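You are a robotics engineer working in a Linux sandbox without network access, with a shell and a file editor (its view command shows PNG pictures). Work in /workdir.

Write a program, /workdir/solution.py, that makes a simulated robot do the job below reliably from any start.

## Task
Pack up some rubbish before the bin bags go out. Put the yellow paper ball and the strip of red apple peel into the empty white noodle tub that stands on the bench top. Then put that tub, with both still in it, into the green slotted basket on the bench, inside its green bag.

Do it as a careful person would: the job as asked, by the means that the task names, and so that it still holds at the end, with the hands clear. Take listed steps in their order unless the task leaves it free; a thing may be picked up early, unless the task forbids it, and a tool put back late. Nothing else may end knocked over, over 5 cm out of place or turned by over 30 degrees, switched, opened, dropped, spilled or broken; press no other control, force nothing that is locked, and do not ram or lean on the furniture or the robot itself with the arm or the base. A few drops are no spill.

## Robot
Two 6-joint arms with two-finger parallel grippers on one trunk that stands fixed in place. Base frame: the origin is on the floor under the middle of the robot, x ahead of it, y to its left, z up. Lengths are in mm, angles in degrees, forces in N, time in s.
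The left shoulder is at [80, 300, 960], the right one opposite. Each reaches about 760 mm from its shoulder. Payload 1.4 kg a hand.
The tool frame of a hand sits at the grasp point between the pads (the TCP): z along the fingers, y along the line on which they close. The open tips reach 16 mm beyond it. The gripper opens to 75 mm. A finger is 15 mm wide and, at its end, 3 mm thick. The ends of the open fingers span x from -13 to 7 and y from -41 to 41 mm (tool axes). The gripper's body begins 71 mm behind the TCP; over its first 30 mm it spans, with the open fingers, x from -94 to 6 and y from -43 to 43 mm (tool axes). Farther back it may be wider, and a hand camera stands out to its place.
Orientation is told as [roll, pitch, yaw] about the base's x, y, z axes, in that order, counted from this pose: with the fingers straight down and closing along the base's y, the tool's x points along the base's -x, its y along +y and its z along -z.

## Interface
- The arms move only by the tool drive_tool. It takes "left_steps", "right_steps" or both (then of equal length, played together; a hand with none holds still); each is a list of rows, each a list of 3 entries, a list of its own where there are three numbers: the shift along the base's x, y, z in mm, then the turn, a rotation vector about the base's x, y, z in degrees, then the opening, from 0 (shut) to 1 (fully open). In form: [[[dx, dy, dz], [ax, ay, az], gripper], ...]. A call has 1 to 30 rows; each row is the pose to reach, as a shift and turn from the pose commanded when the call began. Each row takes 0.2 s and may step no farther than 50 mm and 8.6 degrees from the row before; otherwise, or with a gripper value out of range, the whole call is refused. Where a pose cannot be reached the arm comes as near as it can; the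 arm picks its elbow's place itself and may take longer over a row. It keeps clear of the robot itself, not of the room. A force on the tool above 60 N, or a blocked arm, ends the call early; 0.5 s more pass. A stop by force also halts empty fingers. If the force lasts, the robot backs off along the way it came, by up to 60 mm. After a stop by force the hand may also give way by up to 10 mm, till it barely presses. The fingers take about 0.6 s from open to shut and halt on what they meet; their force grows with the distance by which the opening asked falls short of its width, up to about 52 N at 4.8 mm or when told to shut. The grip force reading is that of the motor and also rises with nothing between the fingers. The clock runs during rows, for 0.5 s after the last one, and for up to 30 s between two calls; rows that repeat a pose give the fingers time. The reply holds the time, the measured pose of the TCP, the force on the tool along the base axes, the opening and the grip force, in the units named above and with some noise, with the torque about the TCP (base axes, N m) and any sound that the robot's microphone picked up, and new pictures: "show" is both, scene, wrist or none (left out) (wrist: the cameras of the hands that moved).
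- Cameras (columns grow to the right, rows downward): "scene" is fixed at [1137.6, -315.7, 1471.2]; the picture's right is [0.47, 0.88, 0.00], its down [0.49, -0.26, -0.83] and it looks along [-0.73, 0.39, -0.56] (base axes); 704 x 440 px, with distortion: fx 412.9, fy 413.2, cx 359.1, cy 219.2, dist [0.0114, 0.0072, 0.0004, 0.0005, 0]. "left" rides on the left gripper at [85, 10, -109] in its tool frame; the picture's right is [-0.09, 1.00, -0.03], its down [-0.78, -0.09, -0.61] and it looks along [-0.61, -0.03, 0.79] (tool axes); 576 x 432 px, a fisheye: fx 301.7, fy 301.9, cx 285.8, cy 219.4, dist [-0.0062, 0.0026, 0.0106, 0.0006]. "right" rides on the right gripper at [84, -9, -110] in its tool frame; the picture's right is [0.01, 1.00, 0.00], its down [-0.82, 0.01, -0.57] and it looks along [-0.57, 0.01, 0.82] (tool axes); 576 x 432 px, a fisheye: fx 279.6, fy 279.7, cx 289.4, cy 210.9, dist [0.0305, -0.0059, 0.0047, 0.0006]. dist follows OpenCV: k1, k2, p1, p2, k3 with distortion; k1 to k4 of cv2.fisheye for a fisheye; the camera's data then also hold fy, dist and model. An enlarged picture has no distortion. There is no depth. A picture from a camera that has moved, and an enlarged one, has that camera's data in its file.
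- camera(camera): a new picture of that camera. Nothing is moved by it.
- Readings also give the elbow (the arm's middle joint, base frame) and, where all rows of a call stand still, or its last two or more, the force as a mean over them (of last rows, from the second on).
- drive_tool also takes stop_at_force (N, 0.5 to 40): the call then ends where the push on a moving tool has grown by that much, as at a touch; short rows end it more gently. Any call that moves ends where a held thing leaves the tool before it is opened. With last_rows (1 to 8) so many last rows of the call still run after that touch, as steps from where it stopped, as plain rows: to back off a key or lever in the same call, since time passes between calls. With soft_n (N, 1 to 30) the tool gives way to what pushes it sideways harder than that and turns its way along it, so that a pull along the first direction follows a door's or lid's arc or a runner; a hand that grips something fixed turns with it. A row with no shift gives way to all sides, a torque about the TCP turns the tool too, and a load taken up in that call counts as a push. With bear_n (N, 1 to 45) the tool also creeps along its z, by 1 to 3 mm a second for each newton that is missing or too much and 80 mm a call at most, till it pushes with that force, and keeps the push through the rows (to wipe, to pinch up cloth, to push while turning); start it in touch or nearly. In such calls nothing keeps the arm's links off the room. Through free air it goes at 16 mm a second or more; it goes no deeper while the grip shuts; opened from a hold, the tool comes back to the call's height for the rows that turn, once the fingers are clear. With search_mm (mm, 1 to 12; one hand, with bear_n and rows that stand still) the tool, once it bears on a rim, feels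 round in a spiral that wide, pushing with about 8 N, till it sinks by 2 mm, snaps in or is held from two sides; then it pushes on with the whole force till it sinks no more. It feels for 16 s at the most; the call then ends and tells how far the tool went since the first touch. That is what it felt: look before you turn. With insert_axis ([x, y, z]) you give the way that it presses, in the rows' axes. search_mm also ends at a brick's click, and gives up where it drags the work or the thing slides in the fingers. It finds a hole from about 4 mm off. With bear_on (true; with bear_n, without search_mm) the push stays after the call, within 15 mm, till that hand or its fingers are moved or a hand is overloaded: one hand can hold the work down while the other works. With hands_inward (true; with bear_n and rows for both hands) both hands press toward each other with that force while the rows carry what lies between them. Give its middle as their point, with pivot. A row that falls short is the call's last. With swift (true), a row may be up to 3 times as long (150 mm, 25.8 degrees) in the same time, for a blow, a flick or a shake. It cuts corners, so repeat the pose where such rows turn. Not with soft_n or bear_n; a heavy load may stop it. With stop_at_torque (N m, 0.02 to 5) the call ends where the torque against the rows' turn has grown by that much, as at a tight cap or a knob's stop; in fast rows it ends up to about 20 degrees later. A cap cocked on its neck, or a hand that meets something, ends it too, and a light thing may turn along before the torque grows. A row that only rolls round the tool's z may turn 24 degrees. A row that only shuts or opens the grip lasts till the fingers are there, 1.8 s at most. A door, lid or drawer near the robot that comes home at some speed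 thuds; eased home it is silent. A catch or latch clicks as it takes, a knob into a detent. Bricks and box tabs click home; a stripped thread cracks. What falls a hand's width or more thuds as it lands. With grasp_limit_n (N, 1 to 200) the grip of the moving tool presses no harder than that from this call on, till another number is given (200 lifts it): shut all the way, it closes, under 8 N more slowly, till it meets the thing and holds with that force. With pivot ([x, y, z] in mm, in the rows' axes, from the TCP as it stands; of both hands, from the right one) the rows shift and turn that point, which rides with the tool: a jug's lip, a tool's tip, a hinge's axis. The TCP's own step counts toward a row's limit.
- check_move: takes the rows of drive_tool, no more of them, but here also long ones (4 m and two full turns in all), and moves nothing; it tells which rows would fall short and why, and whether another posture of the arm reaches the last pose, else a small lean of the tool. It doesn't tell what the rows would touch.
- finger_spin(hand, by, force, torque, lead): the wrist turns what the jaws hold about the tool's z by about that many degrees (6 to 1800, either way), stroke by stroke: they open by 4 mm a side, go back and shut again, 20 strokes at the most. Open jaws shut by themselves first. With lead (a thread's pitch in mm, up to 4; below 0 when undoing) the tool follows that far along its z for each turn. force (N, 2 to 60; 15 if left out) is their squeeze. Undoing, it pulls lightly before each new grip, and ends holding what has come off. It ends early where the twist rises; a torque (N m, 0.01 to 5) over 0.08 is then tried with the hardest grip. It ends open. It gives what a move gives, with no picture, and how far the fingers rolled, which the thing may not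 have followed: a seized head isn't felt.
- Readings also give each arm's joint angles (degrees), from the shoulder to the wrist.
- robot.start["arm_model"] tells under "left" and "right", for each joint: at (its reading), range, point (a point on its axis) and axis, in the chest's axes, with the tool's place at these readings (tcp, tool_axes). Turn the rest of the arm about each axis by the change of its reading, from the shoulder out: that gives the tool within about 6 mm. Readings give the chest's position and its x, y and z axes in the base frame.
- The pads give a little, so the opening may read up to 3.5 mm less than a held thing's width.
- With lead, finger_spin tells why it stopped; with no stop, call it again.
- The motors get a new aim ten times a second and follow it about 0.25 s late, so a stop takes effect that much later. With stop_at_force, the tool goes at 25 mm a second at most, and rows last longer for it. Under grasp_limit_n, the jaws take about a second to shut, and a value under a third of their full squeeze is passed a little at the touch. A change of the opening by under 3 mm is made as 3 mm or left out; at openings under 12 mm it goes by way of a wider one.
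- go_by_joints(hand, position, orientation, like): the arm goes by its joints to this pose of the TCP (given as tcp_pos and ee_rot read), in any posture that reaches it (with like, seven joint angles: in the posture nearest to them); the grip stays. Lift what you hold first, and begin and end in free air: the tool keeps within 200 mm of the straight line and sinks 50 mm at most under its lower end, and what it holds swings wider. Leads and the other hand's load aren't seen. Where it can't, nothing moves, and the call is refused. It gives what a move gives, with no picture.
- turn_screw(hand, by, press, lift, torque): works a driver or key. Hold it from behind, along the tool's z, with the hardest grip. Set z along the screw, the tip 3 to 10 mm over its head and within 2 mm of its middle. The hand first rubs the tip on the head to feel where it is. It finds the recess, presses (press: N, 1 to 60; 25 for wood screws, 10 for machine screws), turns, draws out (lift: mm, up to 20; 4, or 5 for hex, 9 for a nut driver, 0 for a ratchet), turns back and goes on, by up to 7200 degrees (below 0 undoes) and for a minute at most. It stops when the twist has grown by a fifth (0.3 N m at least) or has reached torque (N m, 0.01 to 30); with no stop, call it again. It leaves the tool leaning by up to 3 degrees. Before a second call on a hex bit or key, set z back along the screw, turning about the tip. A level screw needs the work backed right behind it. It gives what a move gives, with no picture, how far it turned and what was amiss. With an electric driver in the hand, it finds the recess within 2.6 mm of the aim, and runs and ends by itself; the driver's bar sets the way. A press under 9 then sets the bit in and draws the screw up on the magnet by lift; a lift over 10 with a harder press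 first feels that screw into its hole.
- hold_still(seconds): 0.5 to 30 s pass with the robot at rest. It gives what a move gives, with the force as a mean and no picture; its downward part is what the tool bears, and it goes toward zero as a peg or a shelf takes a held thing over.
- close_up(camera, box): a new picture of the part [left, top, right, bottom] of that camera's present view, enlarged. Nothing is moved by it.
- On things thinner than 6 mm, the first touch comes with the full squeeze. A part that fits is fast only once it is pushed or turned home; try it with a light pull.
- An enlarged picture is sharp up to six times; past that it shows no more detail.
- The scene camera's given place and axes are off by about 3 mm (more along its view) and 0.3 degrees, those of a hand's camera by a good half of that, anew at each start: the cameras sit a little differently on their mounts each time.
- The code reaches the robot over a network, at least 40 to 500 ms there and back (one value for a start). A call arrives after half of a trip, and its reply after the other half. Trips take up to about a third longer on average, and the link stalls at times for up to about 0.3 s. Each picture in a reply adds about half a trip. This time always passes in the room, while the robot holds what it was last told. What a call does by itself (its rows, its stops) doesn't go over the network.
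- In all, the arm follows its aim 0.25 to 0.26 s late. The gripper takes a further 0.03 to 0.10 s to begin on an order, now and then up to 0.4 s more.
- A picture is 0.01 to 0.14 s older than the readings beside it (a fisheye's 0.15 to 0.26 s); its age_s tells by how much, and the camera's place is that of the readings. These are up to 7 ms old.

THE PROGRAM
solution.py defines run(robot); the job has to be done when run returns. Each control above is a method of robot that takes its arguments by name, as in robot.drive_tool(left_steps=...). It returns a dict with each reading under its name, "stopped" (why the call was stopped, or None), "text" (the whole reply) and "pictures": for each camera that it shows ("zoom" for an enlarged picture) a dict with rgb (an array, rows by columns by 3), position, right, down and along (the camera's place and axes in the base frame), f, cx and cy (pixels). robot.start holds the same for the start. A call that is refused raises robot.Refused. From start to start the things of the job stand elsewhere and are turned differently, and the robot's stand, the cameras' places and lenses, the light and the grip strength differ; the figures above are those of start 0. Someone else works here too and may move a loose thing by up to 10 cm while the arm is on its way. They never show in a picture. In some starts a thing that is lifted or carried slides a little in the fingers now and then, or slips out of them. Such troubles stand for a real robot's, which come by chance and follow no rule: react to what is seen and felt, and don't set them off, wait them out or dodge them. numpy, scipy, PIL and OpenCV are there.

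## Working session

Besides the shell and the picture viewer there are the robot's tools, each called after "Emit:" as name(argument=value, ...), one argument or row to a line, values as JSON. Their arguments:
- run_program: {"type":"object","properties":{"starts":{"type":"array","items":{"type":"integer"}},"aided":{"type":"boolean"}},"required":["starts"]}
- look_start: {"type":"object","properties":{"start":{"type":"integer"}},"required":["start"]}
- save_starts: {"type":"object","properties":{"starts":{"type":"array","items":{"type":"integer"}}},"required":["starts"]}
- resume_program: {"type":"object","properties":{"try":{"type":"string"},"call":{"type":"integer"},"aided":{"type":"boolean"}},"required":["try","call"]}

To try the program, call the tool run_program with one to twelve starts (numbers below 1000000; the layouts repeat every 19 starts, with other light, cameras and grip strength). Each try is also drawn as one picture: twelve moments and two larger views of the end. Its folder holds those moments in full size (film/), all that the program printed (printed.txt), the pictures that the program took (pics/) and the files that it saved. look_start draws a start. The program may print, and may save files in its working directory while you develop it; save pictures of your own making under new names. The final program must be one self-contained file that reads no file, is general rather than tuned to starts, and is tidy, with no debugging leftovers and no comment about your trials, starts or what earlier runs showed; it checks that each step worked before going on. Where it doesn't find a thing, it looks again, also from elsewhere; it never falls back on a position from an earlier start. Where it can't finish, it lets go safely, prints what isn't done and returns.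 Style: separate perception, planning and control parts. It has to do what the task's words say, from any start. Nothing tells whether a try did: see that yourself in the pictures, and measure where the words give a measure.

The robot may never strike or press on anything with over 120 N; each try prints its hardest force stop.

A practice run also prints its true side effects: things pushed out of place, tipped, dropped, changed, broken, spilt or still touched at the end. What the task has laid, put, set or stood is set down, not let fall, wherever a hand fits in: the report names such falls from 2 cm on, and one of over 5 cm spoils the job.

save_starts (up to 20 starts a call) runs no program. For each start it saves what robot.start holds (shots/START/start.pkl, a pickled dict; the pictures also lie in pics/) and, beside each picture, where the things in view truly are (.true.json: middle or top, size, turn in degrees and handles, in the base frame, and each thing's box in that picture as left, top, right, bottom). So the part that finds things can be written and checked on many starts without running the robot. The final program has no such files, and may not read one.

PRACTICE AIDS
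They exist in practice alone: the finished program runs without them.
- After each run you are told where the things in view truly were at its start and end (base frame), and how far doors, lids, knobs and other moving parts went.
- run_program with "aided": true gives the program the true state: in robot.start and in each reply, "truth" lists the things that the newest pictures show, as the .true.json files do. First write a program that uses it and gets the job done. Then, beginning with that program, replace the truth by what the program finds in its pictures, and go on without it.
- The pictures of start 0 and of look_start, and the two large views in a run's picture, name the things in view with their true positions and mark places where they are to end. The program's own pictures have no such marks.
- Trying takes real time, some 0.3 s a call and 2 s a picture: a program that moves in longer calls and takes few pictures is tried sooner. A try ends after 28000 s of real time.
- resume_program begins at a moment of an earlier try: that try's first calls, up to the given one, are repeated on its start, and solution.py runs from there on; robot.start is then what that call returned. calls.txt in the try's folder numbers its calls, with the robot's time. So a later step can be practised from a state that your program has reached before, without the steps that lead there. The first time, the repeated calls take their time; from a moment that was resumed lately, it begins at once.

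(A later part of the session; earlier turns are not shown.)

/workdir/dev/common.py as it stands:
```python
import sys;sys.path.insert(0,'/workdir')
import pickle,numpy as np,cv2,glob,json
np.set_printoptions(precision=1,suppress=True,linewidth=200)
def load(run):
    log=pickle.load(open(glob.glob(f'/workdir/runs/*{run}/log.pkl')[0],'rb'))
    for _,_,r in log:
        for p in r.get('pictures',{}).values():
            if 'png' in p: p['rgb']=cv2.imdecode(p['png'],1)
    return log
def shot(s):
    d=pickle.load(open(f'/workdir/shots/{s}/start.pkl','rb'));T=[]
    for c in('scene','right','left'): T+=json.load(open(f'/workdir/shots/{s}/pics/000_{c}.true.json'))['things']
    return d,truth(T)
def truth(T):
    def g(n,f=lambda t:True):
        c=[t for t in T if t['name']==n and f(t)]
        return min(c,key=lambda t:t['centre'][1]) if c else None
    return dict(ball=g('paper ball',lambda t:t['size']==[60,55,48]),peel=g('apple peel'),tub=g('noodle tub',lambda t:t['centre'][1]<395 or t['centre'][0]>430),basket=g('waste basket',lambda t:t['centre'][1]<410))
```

```bash
cd /workdir && sed -n 1130,1769p solution.py
```

```text
                if cost < least:
                    best, least = q, cost
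        return [self.kin.pose(q) for q in best[1:]]


# ---------------------------------------------------------------------------------------------
# Control
# ---------------------------------------------------------------------------------------------

def separation(a, b):
    """Distance between two poses, where a degree of turn counts as 5.5 mm."""
    return max(np.linalg.norm(b.p - a.p), 5.5 * np.linalg.norm(turn_between(a.R, b.R)), 1e-6)


def paced(way, speed):
    """One pose for each row along the way, easing in and out; speed is in mm a second."""
    run = np.r_[0, np.cumsum([separation(a, b) for a, b in zip(way, way[1:])])]
    count = int(np.ceil(run[-1] / (0.2 * speed))) + 2
    pace = np.minimum(1, np.minimum(np.arange(count) + 1, count - np.arange(count)) / 3)
    marks = np.interp(np.cumsum(pace) / pace.sum() * run[-1], run, np.arange(len(way)))
    index = np.minimum(marks.astype(int), len(way) - 2)
    return [way[i].toward(way[i + 1], mark - i) for i, mark in zip(index, marks)]


def within_row_limits(start, poses):
    rows = []
    for a, b in zip([start] + poses, poses):
        count = int(np.ceil(separation(a, b) / 46))
        rows += [a.toward(b, (i + 1) / count) for i in range(count)]
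    return rows


class Trouble(Exception):
    """A step didn't work."""
    weight = 1


class DeadEnd(Trouble):
    """A step didn't work, and another go is unlikely to help."""
    weight = 5


class TubGone(Trouble):
    """A hand's camera doesn't show the tub."""


def in_reach(choice, name):
    if not choice.feasible:
        raise DeadEnd(f"{name} is out of reach")
    return choice


class Arm:
    """One arm: turns absolute poses into the robot's relative rows and keeps the latest readings."""
    MOST_ROWS = 30

    def __init__(self, robot, side):
        self.robot, self.side, self.reading = robot, side, robot.start
        self.aim, self.opening = self.read_pose, self.width
        self.camera = self.read_pose.inverse().times(View(robot.start["pictures"][side]).pose)
        self.kin = Kinematics(robot.start["arm_model"][side], np.array(robot.start["chest position"]))
        self.plan = Planner(self.kin, self.camera)
        self.trail = np.outer([1, -1], [0.25, 0.7, 0.6, 0.45, 0.3, 0.3])
        self.load = np.empty((0, 4))

    @property
    def read_pose(self):
        return Pose(np.array(self.reading[self.side + "_tcp_pos"], float),
                    turn("xyz", *self.reading[self.side + "_ee_rot"]) @ FINGERS_DOWN)

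    @property
    def pose(self):
        return self.kin.as_real(self.read_pose)

    @property
    def width(self):
        return self.reading[self.side + "_gripper_width"]

    @property
    def joints(self):
        return self.kin.joints(self.pose)[0]

    @property
    def lead(self):
        """How far each joint is aimed ahead of where it is."""
        return self.kin.joints(self.kin.as_real(self.aim))[0] - self.joints

    def look(self):
        view = View(self.robot.camera(camera=self.side)["pictures"][self.side])
        view.pose = self.pose.times(self.read_pose.inverse().times(view.pose))
        return view

    def drive(self, aims, **options):
        """Play one aim a row; aims are poses as the motors read them.

        The robot also stops when a thing leaves the fingers. That is no trouble unless the hand was to carry it.
        """
        grip = float(np.clip(self.opening / FULL_OPENING, 0, 1))
        while aims:
            aims = within_row_limits(self.aim, aims)
            part = aims[:int(np.ceil(len(aims) / np.ceil(len(aims) / self.MOST_ROWS)))]
            rows = [[(aim.p - self.aim.p).tolist(), turn_between(self.aim.R, aim.R).tolist(), grip] for aim in part]
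            self.reading = self.robot.drive_tool(**{self.side + "_steps": rows}, **options)
            stopped = self.reading["stopped"]
            self.aim = self.read_pose if stopped else part[-1]
            if stopped and (len(self.load) or "left the tool" not in stopped):
                raise Trouble(f"the {self.side} arm was {stopped}")
            aims = aims[1 + np.argmin([separation(self.aim, aim) for aim in part]) if stopped else len(part):]

    def follow(self, way, speed=160.0, free=True):
        """Move through the poses. Each soft joint is aimed ahead by as much as it has been seen to trail in free air."""
        before, lead, aims = self.joints, self.lead, []
        for pose in paced([self.pose] + list(way), speed):
            q = self.kin.joints(pose)[0]
            step, before = q - before, q
            lead = lead + (np.where(step > 0, self.trail[0], self.trail[1]) - lead) * np.minimum(0.7, abs(step) / 0.3)
            aims.append(self.kin.as_read(self.kin.pose(q + lead)))
        self.drive(aims)
        if free:
            seen = np.clip(before + lead - self.joints, -2, 2)
            for trail, moved in zip(self.trail, (step > 0.25, step < -0.25)):
                trail[moved] += 0.3 * (seen - trail)[moved]

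    def settle(self, goal):
        """Creep onto a nearby pose, with too little lead rather than too much, so as not to overshoot it."""
        wanted = self.kin.joints(goal)[0]
        for _ in range(3):
            if np.linalg.norm(goal.p - self.pose.p) < 3.5:
                break
            missing = wanted - self.joints
            lead = np.sign(missing) * np.clip(np.sign(missing) * self.lead, 0.6 * abs(self.trail).min(0), 1.5)
            aim = np.where(abs(missing) > 0.15, wanted + lead, self.joints + self.lead)
            self.drive(paced([self.aim, self.kin.as_read(self.kin.pose(aim))], 60))

    def wait(self):
        """Give the fingers time to get where they were told."""
        self.drive([self.aim] * 8)

    def shut(self, force):
        self.opening = 0.0
        self.drive([self.aim] * 2, grasp_limit_n=force)

    def open(self, opening):
        """Let go. Fingers that meet something on their way out give way again with the next move."""
        self.opening, self.load = min(opening, FULL_OPENING), np.empty((0, 4))
        self.drive([self.aim] * 2)
        if self.width < self.opening - 1.5:
            self.opening = self.width - 4


@dataclass
class Hold:
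    """What the fingers have closed on: where they took it, the opening that frees it and, for the tub, how it sits."""
    kind: type
    taken_from: Pose
    opening: float
    tub_in_tool: Pose = None

    def felt_by(self, arm):
        return self.kind.held_widths[0] < arm.width < self.kind.held_widths[1]


class Job:
    """The steps of the task. Each one looks before it acts, checks its outcome and raises Trouble if that is wrong."""
    LITTER_FORCE, TUB_FORCE = 10, 20
    MOST_SKEW = 13.0

    def __init__(self, robot):
        self.overview = Overview(robot)
        self.right, self.left = self.arms = Arm(robot, "right"), Arm(robot, "left")
        self.basket = find_bag(self.overview.view, self.overview.middle, self.overview.WORK_SPAN)
        self.tub = self.hold = None
        self.busy = self.left
        self.bench_as_read = {}
        self.finders = {kind: LitterFinder(kind) for kind in LITTER}
        self.in_tub, self.let_go_at, self.grips = {}, {}, dict.fromkeys(LITTER, 0)
        self.tub_in_basket = False

    # Moving about

    def obstacles(self, with_tub=True):
        solids = [(BASKET_WITH_BAG, self.basket), (TUB, self.tub if with_tub else None)]
        return Obstacles([solid for solid in solids if solid[1] is not None])

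    def on_bench(self, arm, place, height=0.0):
        """The place at a height above the bench, as this arm reads the bench's height."""
        return np.r_[place[:2], self.bench_as_read.get(arm, self.overview.bench) + height]

    def travel(self, arm, goal):
        if self.busy is not arm:
            self.park()
        self.busy = arm
        carries_tub = self.hold is not None and self.hold.kind is TubWall
        spheres = np.vstack([arm.plan.shape.whole(arm.opening), arm.load])
        way = arm.plan.path(arm.pose, goal, spheres, self.overview.bench, self.obstacles(not carries_tub))
        arm.follow(way, 110 if carries_tub else 160)

    def rise(self, arm, height):
        missing = self.overview.bench + height - arm.pose.p[2]
        if missing > 10:
            arm.follow([arm.plan.above(arm.pose, part * missing) for part in (0.25, 0.5, 0.75, 1)], 100)

    def park(self):
        """Fold the working arm away, out of the other's way and of the fixed camera's sight."""
        if self.busy:
            sights = [self.overview.middle] + [foot + 100 * UP for _, foot in self.obstacles().solids]
            self.travel(self.busy, self.busy.plan.rest(self.overview.view.pose.p, sights))
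        self.busy = None

    def check_hold(self, arm):
        if not self.hold.felt_by(arm):
            raise Trouble(f"{self.hold.kind.name} isn't in the fingers")

    def let_go(self, arm):
        self.let_go_at[self.hold.kind] = arm.pose.p
        opening, self.hold = self.hold.opening, None
        arm.open(opening)

    # Looking

    def search(self, find, likely=None):
        """Look over the bench with the hands' cameras till the finder gives something; None if it never does."""
        for arm in self.arms:
            lookouts = list(arm.plan.lookouts(self.overview.bench))
            if likely is not None:
                near = self.on_bench(arm, likely)
                viewpoint = arm.plan.viewpoint(near, 290, self.obstacles())
                lookouts = [(viewpoint.pose, near)] * int(viewpoint.feasible) + lookouts
            for pose, near in lookouts:
                self.travel(arm, pose)
                found = find(arm.look(), near)
                if found is not None:
                    return found
        return None

    def survey(self):
        """Find the basket and the tub."""
        self.park()
        self.overview.look()
        self.tub, self.basket = self.overview.tub(), self.overview.basket()
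        if self.basket is None:
            self.basket = self.search(lambda view, near: find_bag(view, near, 250))
        if self.basket is None:
            raise DeadEnd("the basket wasn't found")
        if self.tub is None:
            self.tub = self.search(find_tub)
        if self.tub is None:
            raise DeadEnd("the tub wasn't found")

    def sight_tub(self, arm, view, slack):
        """The tub in a hand's picture. Away from its last place it takes a better fit, as clutter may pass for it there."""
        near = self.on_bench(arm, self.tub)
        finder = TubFinder(view, near)
        seen = finder.standing(near, 36, slack)
        if seen.share < 0.75:
            elsewhere = finder.standing(near, 124, slack)
            seen = elsewhere if elsewhere.share > max(seen.share, 0.65) else seen
        if not seen.sure:
            raise TubGone("the tub isn't where it was")
        return seen

    def gauge_by_tub(self, arm, pose):
        """Find the tub from a stand-off to a pose at it, and tell whether it is still in its place.

        As it stands upright on the bench, it also shows how the hand is really turned and how high the arm reads the bench.
        """
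        expected = self.on_bench(arm, self.tub)
        self.travel(arm, arm.plan.stand_off(pose, expected + 55 * UP, 260))
        seen = self.sight_tub(arm, arm.look(), 7)
        righting = levelling(seen.axis)
        skew = righting @ arm.kin.skew
        if seen.share < 0.6 or np.linalg.norm(turn_between(np.eye(3), skew)) > self.MOST_SKEW:
            arm.kin.skew = np.eye(3)
            raise Trouble("the tub doesn't show clearly")
        self.tub = arm.pose.p + righting @ (seen.foot - arm.pose.p)
        if np.linalg.norm(self.tub - expected) > 30:
            return False
        arm.kin.skew, self.bench_as_read[arm] = skew, self.tub[2]
        self.overview.note_bench(self.tub[2])
        return True

    def line_up_with_tub(self, arm, plan):
        """Go to the start of a planned way down to the tub. Gives that plan, and the rim's small shift as seen from there."""
        for _ in range(5):
            try:
                choice = in_reach(plan(), "the tub")
                if not self.gauge_by_tub(arm, choice.pose):
                    continue
                choice = in_reach(plan(choice), "the tub")
                arm.follow([arm.plan.above(choice.way[0], 20), choice.way[0]], 100)
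                seen = self.sight_tub(arm, arm.look(), 2)
            except TubGone:
                self.rise(arm, 150)
                self.look_down_on_tub()
                continue
            shift = seen.foot + TUB.height * (seen.axis - UP) - self.on_bench(arm, self.tub)
            if np.linalg.norm(shift[:2]) < 20:
                return choice, shift
            self.tub = self.tub + shift
        raise Trouble("the tub's place is in doubt")

    def look_down_on_tub(self):
        """Find the tub from high above its last place. Gives the picture."""
        for _ in range(3):
            for arm in sorted(self.arms, key=lambda arm: arm is not self.busy):
                aimed_at = self.on_bench(arm, self.tub)
                viewpoint = arm.plan.viewpoint(aimed_at, 280, self.obstacles())
                if viewpoint.feasible:
                    break
            self.travel(arm, viewpoint.pose)
            view = arm.look()
            self.tub = self.sight_tub(arm, view, 1).foot
            if np.linalg.norm(self.tub - aimed_at) < 35:
                break
        return view

    def inspect_tub(self):
        """Note what lies where in the tub."""
        view = self.look_down_on_tub()
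        self.in_tub = {kind: place - self.tub for kind, place in litter_in_tub(view, self.tub).items()
                       if kind in self.let_go_at}

    def sight_litter(self, arm, kind, near):
        found = self.finders[kind].find(arm.look(), near, 150, 25)
        found = [patch for patch in found if patch.misses(near) < 20] + [patch for patch in found if patch.doubt < 7]
        if not found:
            raise Trouble(f"{kind.name} isn't where it was")
        return found[0]

    def lies_free(self, patch):
        """Whether the patch is on the robot's part of the bench, and not something seen within the tub."""
        return (min(arm.kin.reach(patch.middle) for arm in self.arms) < 780
                and patch.misses(self.tub + TUB_MIDDLE) > TUB.foot)

    def locate(self, kind):
        """The litter on the bench; None if it shows in the tub, or nowhere."""
        finder, handled = self.finders[kind], kind in self.let_go_at

        def find(view, near):
            return next(filter(self.lies_free, finder.find(view, near + kind.middle_height * UP, 350, 4.5)), None)

        if handled:
            self.park()
        self.overview.look()
        patch = self.overview.litter(finder, self.lies_free)
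        if patch is None or patch.doubt > 3:
            if self.busy:
                self.park()
                return self.locate(kind)
            if handled:
                self.inspect_tub()
            if kind in self.in_tub:
                return None
        return patch or self.search(find, self.let_go_at.get(kind))

    # The litter

    def litter_grasp(self, arm, kind, patch, like=None):
        """On its edge the peel is a wedge that may squeeze out, so each new grip takes it at another place."""
        if kind is Ball:
            return arm.plan.ball_grasp(patch, self.obstacles(), like)
        beyond = PEEL_GRIP_PLACES[self.grips[Peel] % len(PEEL_GRIP_PLACES)]
        return arm.plan.peel_grasp(patch, beyond, self.obstacles(), like)

    def touch_bench(self, arm, pose):
        """Go down by small steps till the hand stops following them: the fingertips then rest on the bench."""
        arm.follow([backed_off(pose, 14), pose.shifted(4 * UP)], 45, free=False)
        for depth in (2, 8, 14, 20, 26):
            before = arm.pose.p[2]
            arm.follow([pose.shifted(-depth * UP)], 45, free=False)
            if before - arm.pose.p[2] < 3 and arm.pose.p[2] > pose.p[2] - depth + 6:
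                break
        self.bench_as_read[arm] = lowest_tip(arm.pose, arm.opening)

    def ease_off_edge(self, arm):
        """Fingers that stop too wide for the peel may have caught the bench's edge: rise till they close over it."""
        start = arm.pose.p[2]
        for _ in range(14):
            if arm.width < Peel.widest or arm.pose.p[2] > start + 6:
                break
            arm.drive([arm.aim.shifted(2 * UP)] * 5)

    def close_in(self, arm, kind, patch, grasp):
        """Bring the open fingers round the litter, looking again at each height. Gives where it lies."""
        heights, sightings, tolerance = [100, 45, 0], [], 7
        for _ in range(12):
            height = heights.pop(0)
            touching = height == 0 and kind is Peel
            if height == 100:
                self.travel(arm, backed_off(grasp.pose, height))
            elif touching:
                self.touch_bench(arm, grasp.pose)
            else:
                start = 0.7 * np.linalg.norm(arm.pose.p - grasp.pose.p) + 0.3 * height
                arm.follow([backed_off(grasp.pose, start), backed_off(grasp.pose, height)], 70, free=height > 0)
            seen = self.sight_litter(arm, kind, patch.middle)
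            sightings = sightings + [seen] if seen.misses(patch.middle) < 14 else [seen]
            level = self.on_bench(arm, seen.middle, kind.middle_height)[2]
            before, patch = patch, replace(seen, middle=triangulate(kind, sightings, level, 1.5 if touching else 7))
            moved = kind.moved(before, patch)
            grasp = in_reach(self.litter_grasp(arm, kind, patch, None if moved else grasp), kind.name)
            if moved:
                heights = [100, 45, 0]
            elif height == 0:
                if np.linalg.norm(grasp.pose.p - arm.pose.p) < tolerance:
                    return patch
                heights, tolerance = [0], tolerance + 4
            if height == 0:
                arm.follow([backed_off(arm.pose, 60 if moved else 20)], 70, free=False)
        raise Trouble(f"the fingers don't get round {kind.name}")

    def pick_up(self, kind, patch):
        for arm in self.arms:
            patch.middle = self.on_bench(arm, patch.middle, kind.middle_height)
            grasp = self.litter_grasp(arm, kind, patch)
            if grasp.feasible:
                break
        arm.opening = kind.opening
        try:
            between_fingers = self.close_in(arm, kind, patch, in_reach(grasp, kind.name))
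        except Trouble:
            self.finders[kind].note_miss(patch.middle)
            raise
        self.grips[kind] += 1
        arm.shut(self.LITTER_FORCE)
        if kind is Peel:
            self.ease_off_edge(arm)
        arm.load, self.hold = kind.load(arm.pose, between_fingers), Hold(kind, arm.pose, arm.width + 6)
        self.finders[kind].note_taken(self.overview.view, patch.middle)
        self.check_hold(arm)
        arm.follow([backed_off(arm.pose, 80)], 100, free=False)
        self.check_hold(arm)
        return arm

    def put_in_tub(self, arm):
        """Lower the litter into the tub, let go, back out and feel whether the fingers are empty."""
        hold, load = self.hold, arm.load

        def plan(like=None):
            foot = self.on_bench(arm, self.tub)
            ball = foot + self.in_tub[Ball] if Ball in self.in_tub else None
            return arm.plan.release_in_tub(foot, load, hold.opening, ball, self.obstacles(with_tub=False), like)

        release, _ = self.line_up_with_tub(arm, plan)
        self.check_hold(arm)
        arm.follow(release.way[1:-1], 70, free=False)
        arm.settle(release.pose)
        self.let_go(arm)
        arm.follow([release.way[-2]], 70, free=False)
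        arm.open(hold.opening + 12)
        arm.opening = arm.width - 4
        arm.follow(release.way[-3::-1], 100, free=False)
        arm.shut(self.LITTER_FORCE)
        if hold.felt_by(arm):
            self.hold, arm.load = hold, load
            raise Trouble(f"{hold.kind.name} stayed in the fingers")

    def bin_litter(self, kind):
        """Get it into the tub. A peel that has been let go and shows nowhere may lie under the ball, so that passes."""
        patch = self.locate(kind)
        if patch is not None:
            self.put_in_tub(self.pick_up(kind, patch))
            self.inspect_tub()
            if kind not in self.in_tub:
                raise Trouble(f"{kind.name} doesn't show in the tub")
        elif kind not in self.in_tub and not (kind is Peel and kind in self.let_go_at):
            raise DeadEnd(f"{kind.name} wasn't found")

    # The tub

    def take_tub(self, arm, grip):
        def plan(like=None):
            return arm.plan.tub_grasp(self.on_bench(arm, self.tub), grip, self.obstacles(with_tub=False), like)

        arm.opening = RIM_OPENING
        grasp, shift = self.line_up_with_tub(arm, plan)
        *way, pose = [pose.shifted(np.clip(shift, -6, 6) / 2) for pose in grasp.way[1:]]
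        arm.follow(way, 70)
        arm.settle(pose)
        arm.shut(self.TUB_FORCE)
        self.hold = Hold(TubWall, arm.pose, RIM_RELEASE_OPENING, grip.inverse())
        self.check_hold(arm)
        arm.follow([arm.plan.above(pose, 40)], 70)
        self.sight_held_tub(arm)

    def sight_held_tub(self, arm):
        """Note how the tub sits in the fingers now."""
        self.check_hold(arm)
        expected = arm.pose.times(self.hold.tub_in_tool)
        seen = TubFinder(arm.look(), expected.p).held(arm.pose, self.hold.tub_in_tool)
        if seen.sure:
            self.hold.tub_in_tool = arm.pose.inverse().times(Pose(seen.foot, levelling(seen.axis).T))
        arm.load = tub_spheres(self.hold.tub_in_tool)

    def set_down(self, arm, pose):
        self.travel(arm, backed_off(pose, 50))
        arm.follow([backed_off(pose, 10)], 60, free=False)
        arm.settle(pose)
        opening = self.hold.opening + 20
        self.let_go(arm)
        arm.open(opening)
        arm.follow([backed_off(pose, 60)], 70, free=False)

    def set_tub_down(self, arm, place):
        foot, grip = self.on_bench(arm, place), self.hold.tub_in_tool.inverse()
        self.set_down(arm, arm.plan.tub_grasp(foot, grip, self.obstacles(with_tub=False)).pose)
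        self.tub = foot

    def bring_tub_near(self, arm):
        """Stand the tub on a bare place that both arms reach."""
        spot = shared_spot(self.tub, BareBench(self.overview.view, self.tub), [a.kin for a in self.arms])
        self.take_tub(arm, arm.plan.rim_grasp(self.on_bench(arm, self.tub), self.obstacles(with_tub=False))[0])
        self.set_tub_down(arm, spot)
        self.survey()

    def misreading(self, arm):
        """By how much the arm's readings differ here from the fixed camera's, judged by the held tub.

        A difference larger than the arm's play means a wrong fit, and is left out.
        """
        expected = arm.pose.times(self.hold.tub_in_tool)
        seen = self.overview.held_tub(expected)
        difference = np.zeros(3) if seen is None else expected.point(TUB_MIDDLE) - seen
        return 0.75 * difference if np.linalg.norm(difference) < 25 else np.zeros(3)

    def carry_over_basket(self, arm):
        """Hold the tub over the basket, looking at both again. Gives the way down."""
        for _ in range(3):
            release = in_reach(arm.plan.release_in_basket(self.basket, self.hold.tub_in_tool), "the basket")
            self.travel(arm, release.way[0])
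            self.sight_held_tub(arm)
            misreading = self.misreading(arm)
            before, seen = self.basket, self.overview.basket_near(self.basket)
            self.basket = before if seen is None else seen
            if np.linalg.norm(self.basket - before) < 20:
                self.basket = (self.basket + before) / 2
                release = arm.plan.release_in_basket(self.basket + misreading, self.hold.tub_in_tool, release)
                if release.feasible:
                    return release
        raise Trouble("the tub can't be lined up with the basket")

    def leave_basket(self, arm):
        """Come out by way of the middle: at the wall, a fold of the bag may hang on the hand and lift the basket."""
        raised, *across = arm.plan.way_off_bag(self.basket, arm.pose)
        arm.follow([raised], 70, free=False)
        for pose in across:
            arm.follow([pose], 60, free=False)
            if not bag_on_hand(arm.look(), arm.pose, arm.width):
                self.rise(arm, 300)
                return
        raise Trouble("the bag hangs on the hand")

    def put_tub_in_basket(self):
        arm = self.left
        self.survey()
        grip, grasp = arm.plan.rim_grasp(self.on_bench(arm, self.tub), self.obstacles(with_tub=False))
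        if not grasp.feasible:
            self.bring_tub_near(self.right)
            grip, _ = arm.plan.rim_grasp(self.on_bench(arm, self.tub), self.obstacles(with_tub=False))
        self.take_tub(arm, grip)
        release = self.carry_over_basket(arm)
        arm.follow(release.way, 50, free=False)
        self.let_go(arm)
        self.tub = None
        self.leave_basket(arm)

    def inspect_basket(self):
        """Look into the basket from above and note whether the tub is in it, and whether it still holds litter."""
        arm, floor = self.left, self.basket + 20 * UP
        arm.opening = FULL_OPENING
        self.travel(arm, arm.plan.viewpoint(floor + 60 * UP, 330, self.obstacles()).pose)
        view = arm.look()
        self.tub_in_basket = tub_in_bag(view, self.basket)
        if self.tub_in_basket:
            seen = TubFinder(view, floor).standing(floor, 48, 12)
            if not litter_in_tub(view, seen.foot):
                self.in_tub = {}
        self.park()

    # The whole

    def stand_back(self):
        """Put down what the working hand holds, and lift that hand clear."""
        arm = self.busy
        if arm is None:
            return
        if self.hold:
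            arm.wait()
        if self.hold and not (self.hold.felt_by(arm) and np.linalg.norm(arm.pose.p - self.hold.taken_from.p) > 15):
            self.let_go(arm)
            if room_outside(BASKET, self.basket, arm.pose.p) < 0:
                self.leave_basket(arm)
        if self.hold and self.hold.kind is TubWall:
            if np.linalg.norm((arm.pose.p - self.basket)[:2]) < BASKET_WITH_BAG.rim:
                self.rise(arm, BASKET_WITH_BAG.height + TUB.height + 15)
            self.set_tub_down(arm, self.tub)
        elif self.hold:
            self.rise(arm, 150)
            self.set_down(arm, self.hold.taken_from)
        self.rise(arm, 290 if arm is self.left else 150)

    def carry_out(self):
        """Do what is still to do."""
        tub_handled = TubWall in self.let_go_at
        if tub_handled and self.basket is not None:
            self.inspect_basket()
        if self.tub_in_basket:
            return
        self.survey()
        if tub_handled:
            self.inspect_tub()
        for kind in LITTER:
            if kind not in self.in_tub:
                self.bin_litter(kind)
        self.put_tub_in_basket()
        self.inspect_basket()
        if not self.tub_in_basket:
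            raise Trouble("the tub doesn't show in the basket")

    def left_undone(self):
        return ([f"{kind.name} wasn't seen in the tub" for kind in LITTER if kind not in self.in_tub]
                + ["the tub wasn't seen in the basket"] * (not self.tub_in_basket))


def run(robot):
    job, patience = Job(robot), 15
    job.left.open(0.0)
    while patience > -8:
        try:
            job.stand_back()
            if patience > 0:
                job.carry_out()
            job.park()
            break
        except (Trouble, robot.Refused) as trouble:
            print(f"Setback: {trouble}.")
            patience -= getattr(trouble, "weight", DeadEnd.weight)
    if job.hold:
        job.let_go(job.busy)
    print("Not done: " + "; ".join(job.left_undone()) if job.left_undone() else "Done.")
```

```bash
cd /workdir && cp solution.py old/final_042.py && python dev/ends.py 042 && cat dev/ends.py && ls runs/042_start66468 && cat runs/042_start66468/calls.txt | head -70
```

```text
from common import *
ims=[]
for d in sorted(sum((glob.glob(f'runs/{a}*') for a in sys.argv[1:]),[]),key=lambda d:int(d.split('start')[1])):
    f=sorted(glob.glob(d+'/pics/*left*.png'))[-1];im=cv2.imread(f);im=(255*(im/255.)**0.7).astype(np.uint8)[0:300,30:546]
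    cv2.putText(im,d[9:],(4,14),0,0.5,(0,0,255),1);ims.append(im)
while len(ims)%4: ims.append(0*ims[0])
cv2.imwrite('view/a.png',np.vstack([np.hstack(ims[i:i+4]) for i in range(0,len(ims),4)]))
calls.txt
film
film.png
pics
printed.txt
solution.py
1 1.5 s drive_tool
2 4.3 s drive_tool
3 6.4 s drive_tool
4 6.5 s camera
5 7.3 s close_up
6 7.9 s close_up
7 8.2 s camera
8 8.3 s close_up
9 11.4 s drive_tool
10 11.5 s camera
11 13.7 s drive_tool
12 13.8 s camera
13 15.7 s drive_tool
14 15.8 s camera
15 18.8 s drive_tool
16 20.6 s drive_tool
17 24.2 s drive_tool
18 24.3 s camera
19 26.6 s drive_tool
20 26.8 s camera
21 29.3 s drive_tool
22 30.7 s drive_tool
23 31.9 s drive_tool
24 33.3 s drive_tool
25 39.1 s drive_tool
26 41.2 s drive_tool
27 42.6 s drive_tool
28 44.3 s drive_tool
29 46.5 s drive_tool
30 47.9 s drive_tool
31 51.4 s drive_tool
32 53.2 s drive_tool
33 54.6 s drive_tool
34 55.8 s drive_tool
35 57.1 s drive_tool
36 58.9 s drive_tool
37 59.9 s drive_tool
38 61.9 s drive_tool
39 63.7 s drive_tool
40 67.7 s drive_tool
41 67.8 s camera
42 68.6 s close_up
43 69.2 s close_up
44 69.5 s camera
45 69.6 s close_up
46 74.1 s drive_tool
47 74.2 s camera
48 76.4 s drive_tool
49 76.5 s camera
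50 78.4 s drive_tool
51 78.5 s camera
52 81.5 s drive_tool
53 83.6 s drive_tool
54 87.1 s drive_tool
55 87.2 s camera
56 89.5 s drive_tool
57 89.5 s camera
58 92.2 s drive_tool
59 93.6 s drive_tool
60 94.8 s drive_tool
61 96.2 s drive_tool
62 97.4 s drive_tool
63 99.4 s drive_tool
64 104.2 s drive_tool
65 109.3 s drive_tool
66 109.4 s camera
67 109.8 s camera
68 110.0 s close_up
69 114.2 s drive_tool
70 117.9 s drive_tool
```

View /workdir/view/a.png

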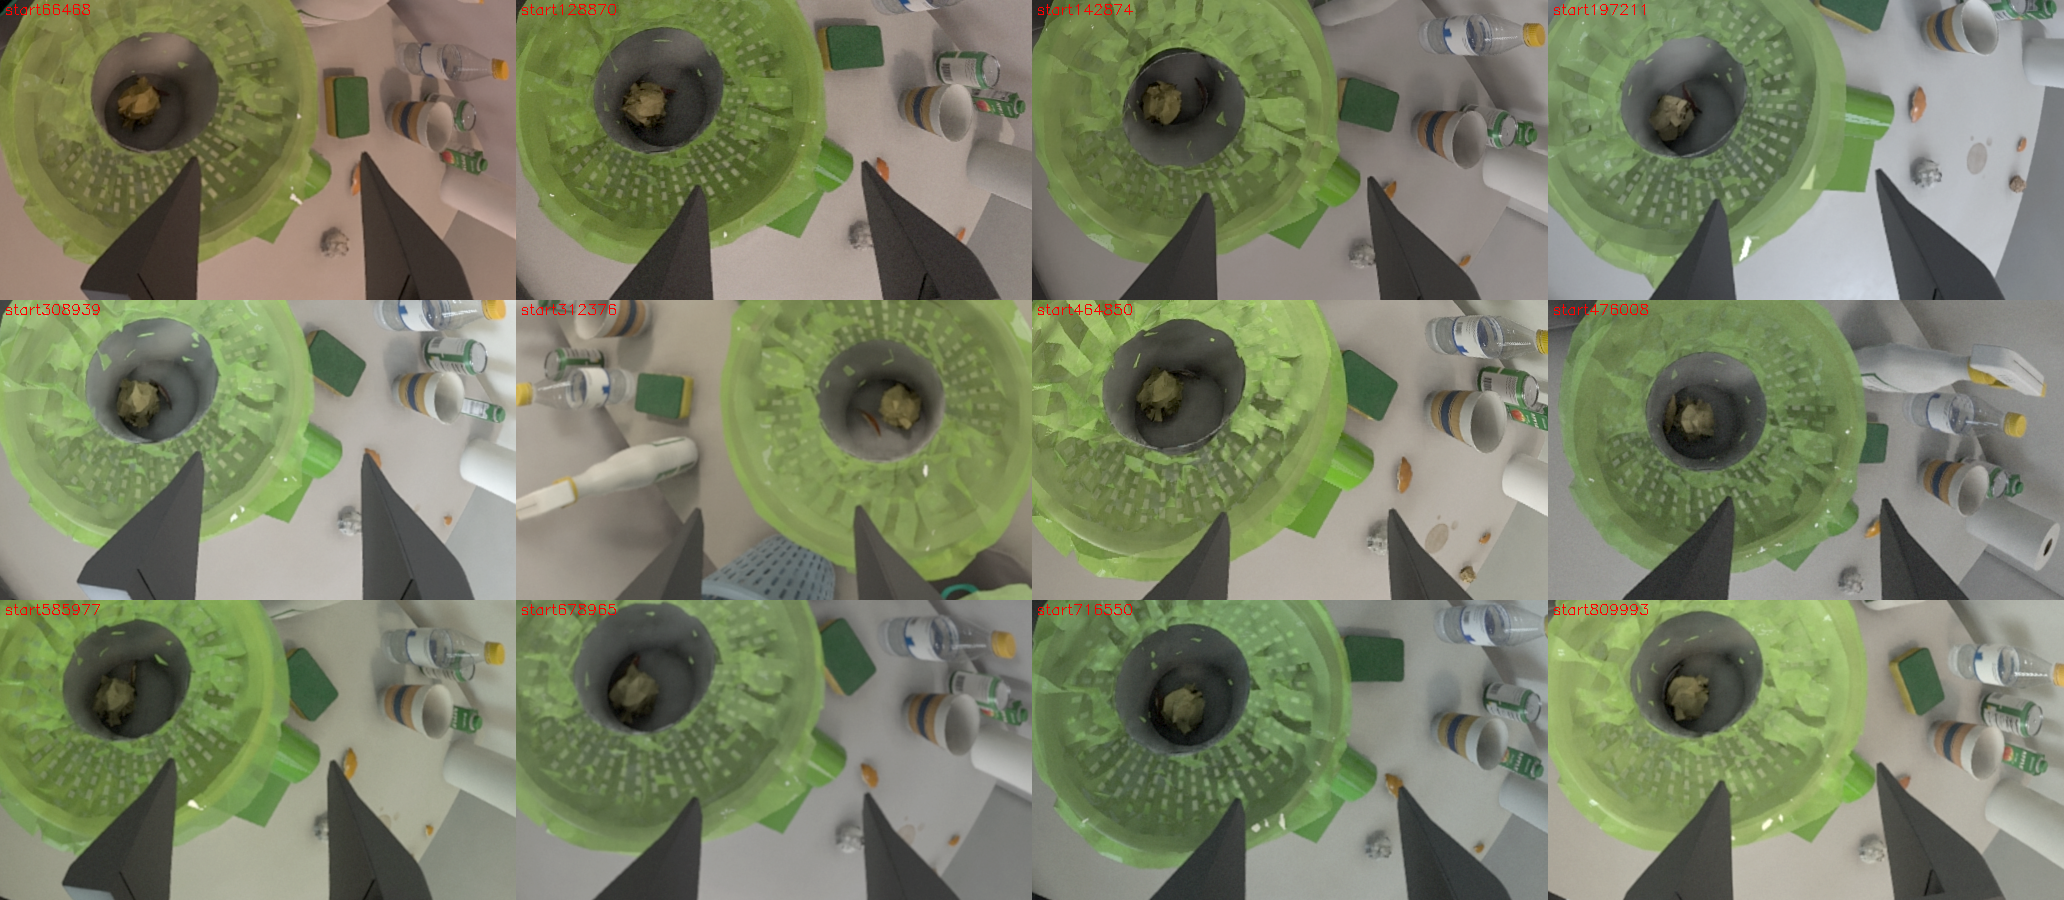

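View /workdir/runs/042_start66468/film.png

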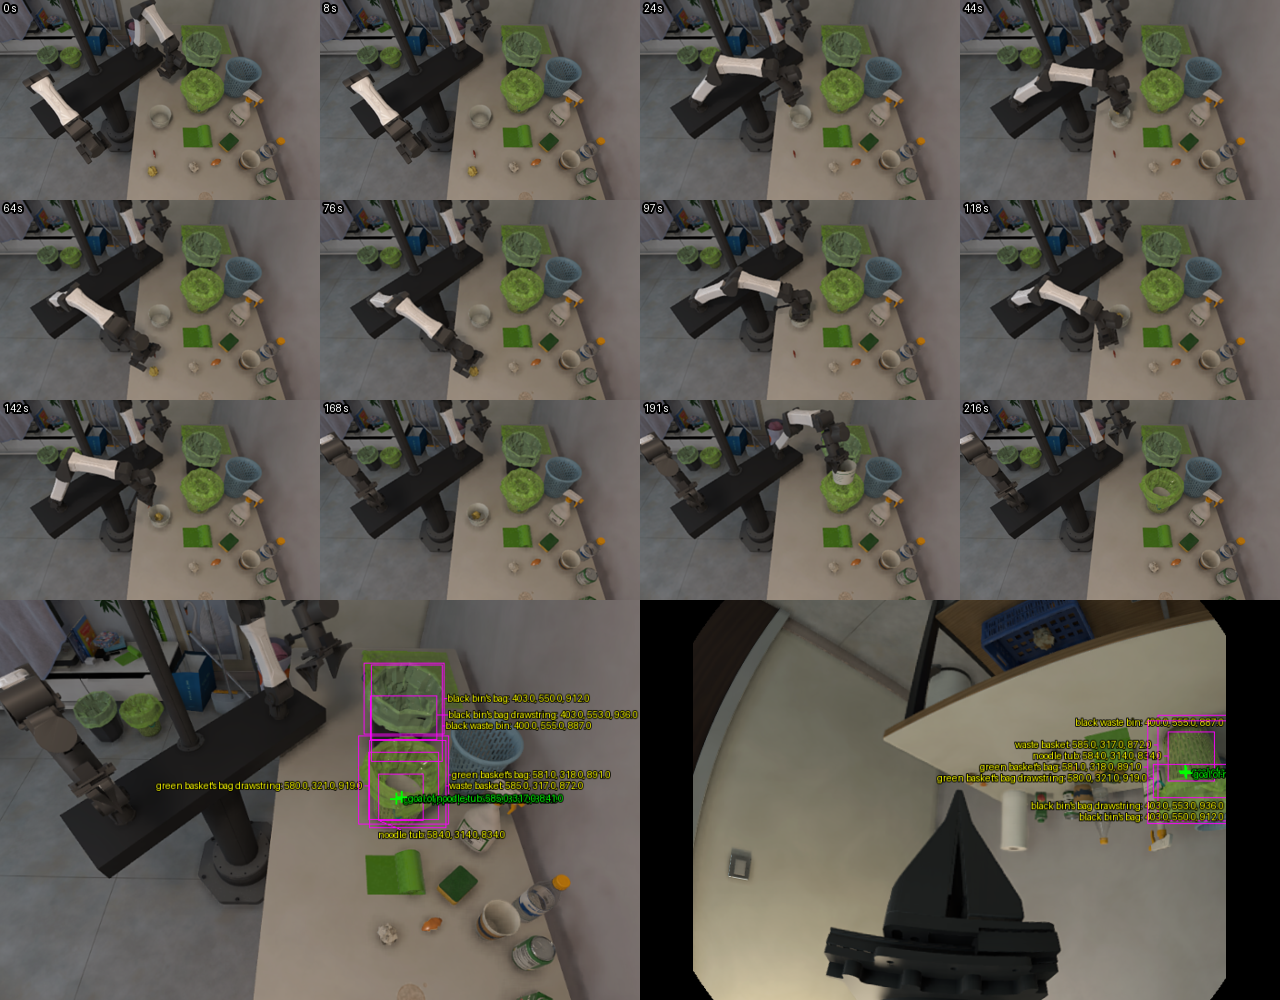

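```bash
cd /workdir && ls runs/042_start66468/pics | grep png | head -40; echo; ls runs/042_start128870/pics | grep png | tr '\n' ' '; echo; ls runs/042_start197211/pics | grep png | tr '\n' ' '; cat dev/two.py
```

```text
000_left.png
000_right.png
000_scene.png
005_scene.png
006_zoom.png
007_zoom.png
008_scene.png
009_zoom.png
011_right.png
014_right.png
016_right.png
022_right.png
024_right.png
051_scene.png
052_zoom.png
053_zoom.png
054_scene.png
055_zoom.png
057_right.png
060_right.png
062_right.png
068_right.png
070_right.png
082_right.png
083_scene.png
084_zoom.png
088_right.png
090_right.png
095_right.png
100_right.png
106_right.png
108_right.png
121_right.png
124_scene.png
125_zoom.png
126_zoom.png
128_left.png
130_left.png
136_left.png
139_left.png

000_left.png 000_right.png 000_scene.png 005_scene.png 006_zoom.png 007_zoom.png 008_scene.png 009_zoom.png 011_right.png 013_right.png 016_right.png 018_right.png 028_scene.png 029_zoom.png 030_zoom.png 031_scene.png 032_zoom.png 034_right.png 037_right.png 039_right.png 041_right.png 047_right.png 054_scene.png 055_zoom.png 056_zoom.png 057_scene.png 058_zoom.png 060_right.png 063_right.png 065_right.png 070_right.png 073_right.png 075_right.png 089_right.png 090_scene.png 091_zoom.png 093_right.png 096_right.png 101_right.png 106_right.png 109_right.png 120_right.png 122_scene.png 123_zoom.png 124_zoom.png 126_left.png 128_left.png 134_left.png 138_left.png 139_zoom.png 140_zoom.png 146_left.png 150_left.png 
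000_left.png 000_right.png 000_scene.png 005_scene.png 006_zoom.png 007_zoom.png 008_scene.png 009_zoom.png 011_right.png 014_right.png 016_right.png 022_right.png 030_scene.png 031_zoom.png 032_zoom.png 033_scene.png 034_zoom.png 035_zoom.png 036_zoom.png 037_zoom.png 038_zoom.png 039_zoom.png 042_right.png 043_scene.png 044_zoom.png 046_right.png 049_right.png 054_right.png 060_right.png 062_right.png 075_right.png 077_scene.png 078_zoom.png 079_zoom.png 082_left.png 084_left.png 090_left.png 094_left.png 095_zoom.png 096_zoom.png 102_left.png 106_left.png import cv2,numpy as np,glob,sys
fs=[f for a in sys.argv[1:] for f in sorted(glob.glob(a))]
ims=[];W,H=(640,440) if len(fs)<=4 else (460,330)
for f in fs:
    im=cv2.imread(f);s=min(W/im.shape[1],H/im.shape[0]);im=cv2.resize(im,None,fx=s,fy=s,interpolation=cv2.INTER_AREA)
    im=np.pad((255*(im/255.)**0.7).astype(np.uint8),((0,H-im.shape[0]),(0,W-im.shape[1]),(0,0)));cv2.putText(im,f[5:8]+' '+f.split('/')[-1],(4,14),0,0.5,(0,0,255),1);ims.append(im)
c=2 if len(ims)<=4 else 3 if len(ims)<=9 else 4
while len(ims)%c: ims.append(0*ims[0])
cv2.imwrite('view/a.png',np.vstack([np.hstack(ims[i:i+c]) for i in range(0,len(ims),c)]))
```

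```bash
cd /workdir && A=runs/042_start197211/pics B=runs/042_start128870/pics; python dev/two.py $A/016_right.png $A/022_right.png $A/030_scene.png $A/042_right.png $B/018_right.png $B/031_scene.png $B/041_right.png $B/047_right.png $B/057_scene.png $B/065_right.png $B/073_right.png $B/089_right.png; sed -n 12,30p runs/042_start197211/calls.txt
```

```text
12 18.2 s camera
13 20.6 s drive_tool
14 21.0 s camera
15 23.9 s drive_tool
16 26.1 s drive_tool
17 29.4 s drive_tool
18 29.8 s camera
19 33.6 s drive_tool
20 36.1 s drive_tool
21 38.0 s drive_tool
22 39.8 s drive_tool
23 44.1 s drive_tool
24 44.5 s camera
25 45.9 s close_up
26 47.0 s close_up
27 47.7 s camera
28 48.4 s close_up
29 49.0 s close_up
30 49.8 s close_up
```

View /workdir/view/a.png

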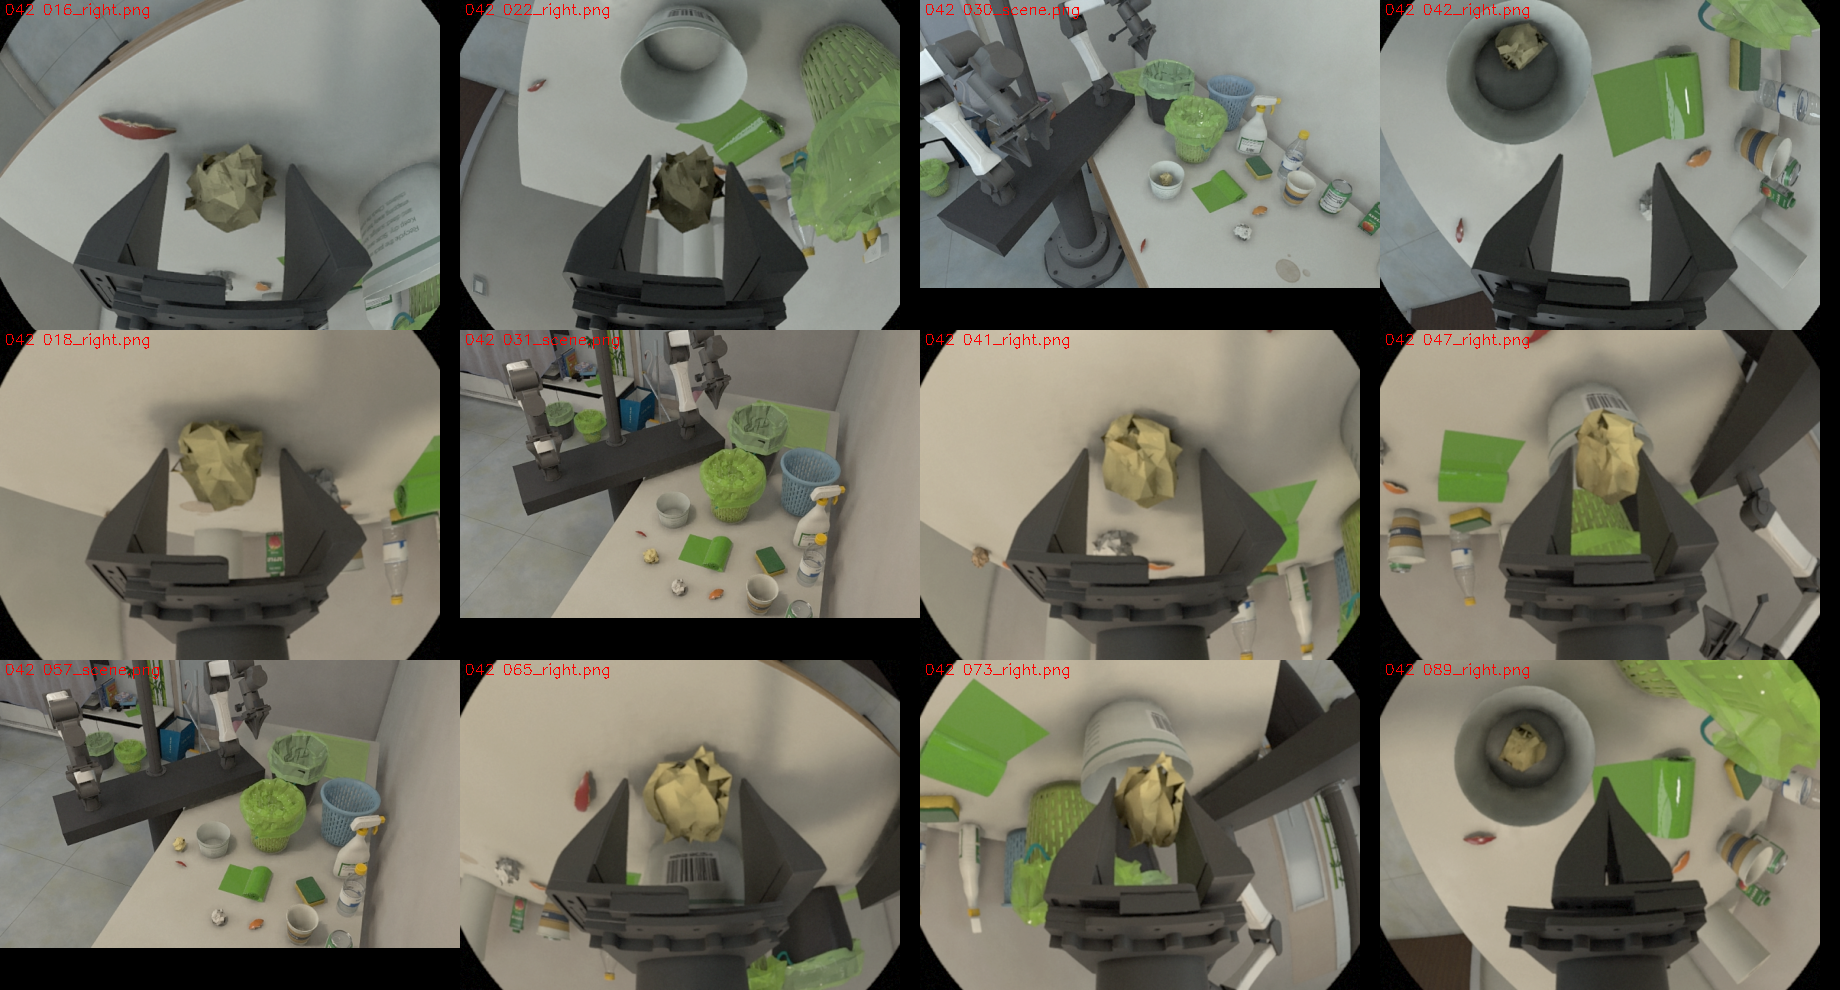

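```bash
cd /workdir && cat dev/build.sh && sh dev/build.sh && sed -i 's/LITTER_FORCE, TUB_FORCE = 10, 20/LITTER_FORCE, TUB_FORCE = 22, 20/' solution.py && grep -n "LITTER_FORCE" solution.py && cat dev/out.py && cat src/x_log.py
```

```text
cd /workdir
if [ "$1" = final ]; then cat src/a_head.py src/b_see.py src/c_plan.py src/d_arm.py src/e_task.py | grep -v '# DEBUG$' > solution.py
else cat src/a_head.py src/b_see.py src/c_plan.py src/d_arm.py src/e_task.py src/x_log.py > solution.py; fi
python -m pyflakes solution.py 2>/dev/null; python -c "import solution"
1297:    LITTER_FORCE, TUB_FORCE = 22, 20
1569:        arm.shut(self.LITTER_FORCE)
1599:        arm.shut(self.LITTER_FORCE)
from common import *
import re
run=sys.argv[1];lo,hi=(int(sys.argv[2]),int(sys.argv[3])) if len(sys.argv)>3 else (0,9999)
n=0
for l in open(glob.glob(f'runs/*{run}/out.txt')[0]):
    m=re.match(r'  #(\d+)',l)
    if m: n=int(m[1])
    l=re.sub(r'np\.float\d+\(([^)]*)\)',r'\1',l.rstrip());l=re.sub(r'(\d\.\d\d)\d+',r'\1',l).replace('array','').replace(', ',',')
    l=re.sub(r'(middle|heading|length|breadth|strength|lightness|alone|doubt)=',lambda m:m[1][:2],l)
    l=re.sub(r'eye=\([^)]*\),','',l).replace('Patch','').replace('the yellow paper ','').replace('the apple ','')
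    if m: l=re.sub(r'(\d)\.\d([,\]])',r'\1\2',l)
    if lo<=n<=hi: print(l[:330])

import pickle as _pk, time as _tm
class Logged:
    def __init__(s, robot):
        s.r=robot; s.start=robot.start; s.Refused=robot.Refused; s.log=[('start',{},robot.start)]; s.n=0
    def __getattr__(s,name):
        def f(**k):
            r=getattr(s.r,name)(**k); s.n+=1; s.log.append((name,k,r))
            if name=='drive_tool':
                for h in('left','right'):
                    if h+'_steps' in k:
                        print(f"  #{s.n} t{r['t']} {h[0]} n{len(k[h+'_steps'])} d{np.round(k[h+'_steps'][-1][0]).tolist()} p{r[h+'_tcp_pos']} r{r[h+'_ee_rot']} F{r[h+'_wrist_force']} w{r[h+'_gripper_width']} g{r[h+'_grip_force']}",r['stopped'] or '',[l for l in r['text'].split('\n') if 'ound' in l or 'short' in l] or '')
            return r
        return f
    def save(s):
        for _,_,r in s.log:
            for p in r.get('pictures',{}).values():
                p['png']=cv2.imencode('.png',p.pop('rgb'))[1]
        _pk.dump(s.log,open('log.pkl','wb'))
_run=run
def run(robot):
    np.set_printoptions(precision=1,suppress=True)
    L=Logged(robot)
    import contextlib
    with open('out.txt','w') as f, contextlib.redirect_stdout(f):
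        try: _run(L)
        finally: L.save()
```

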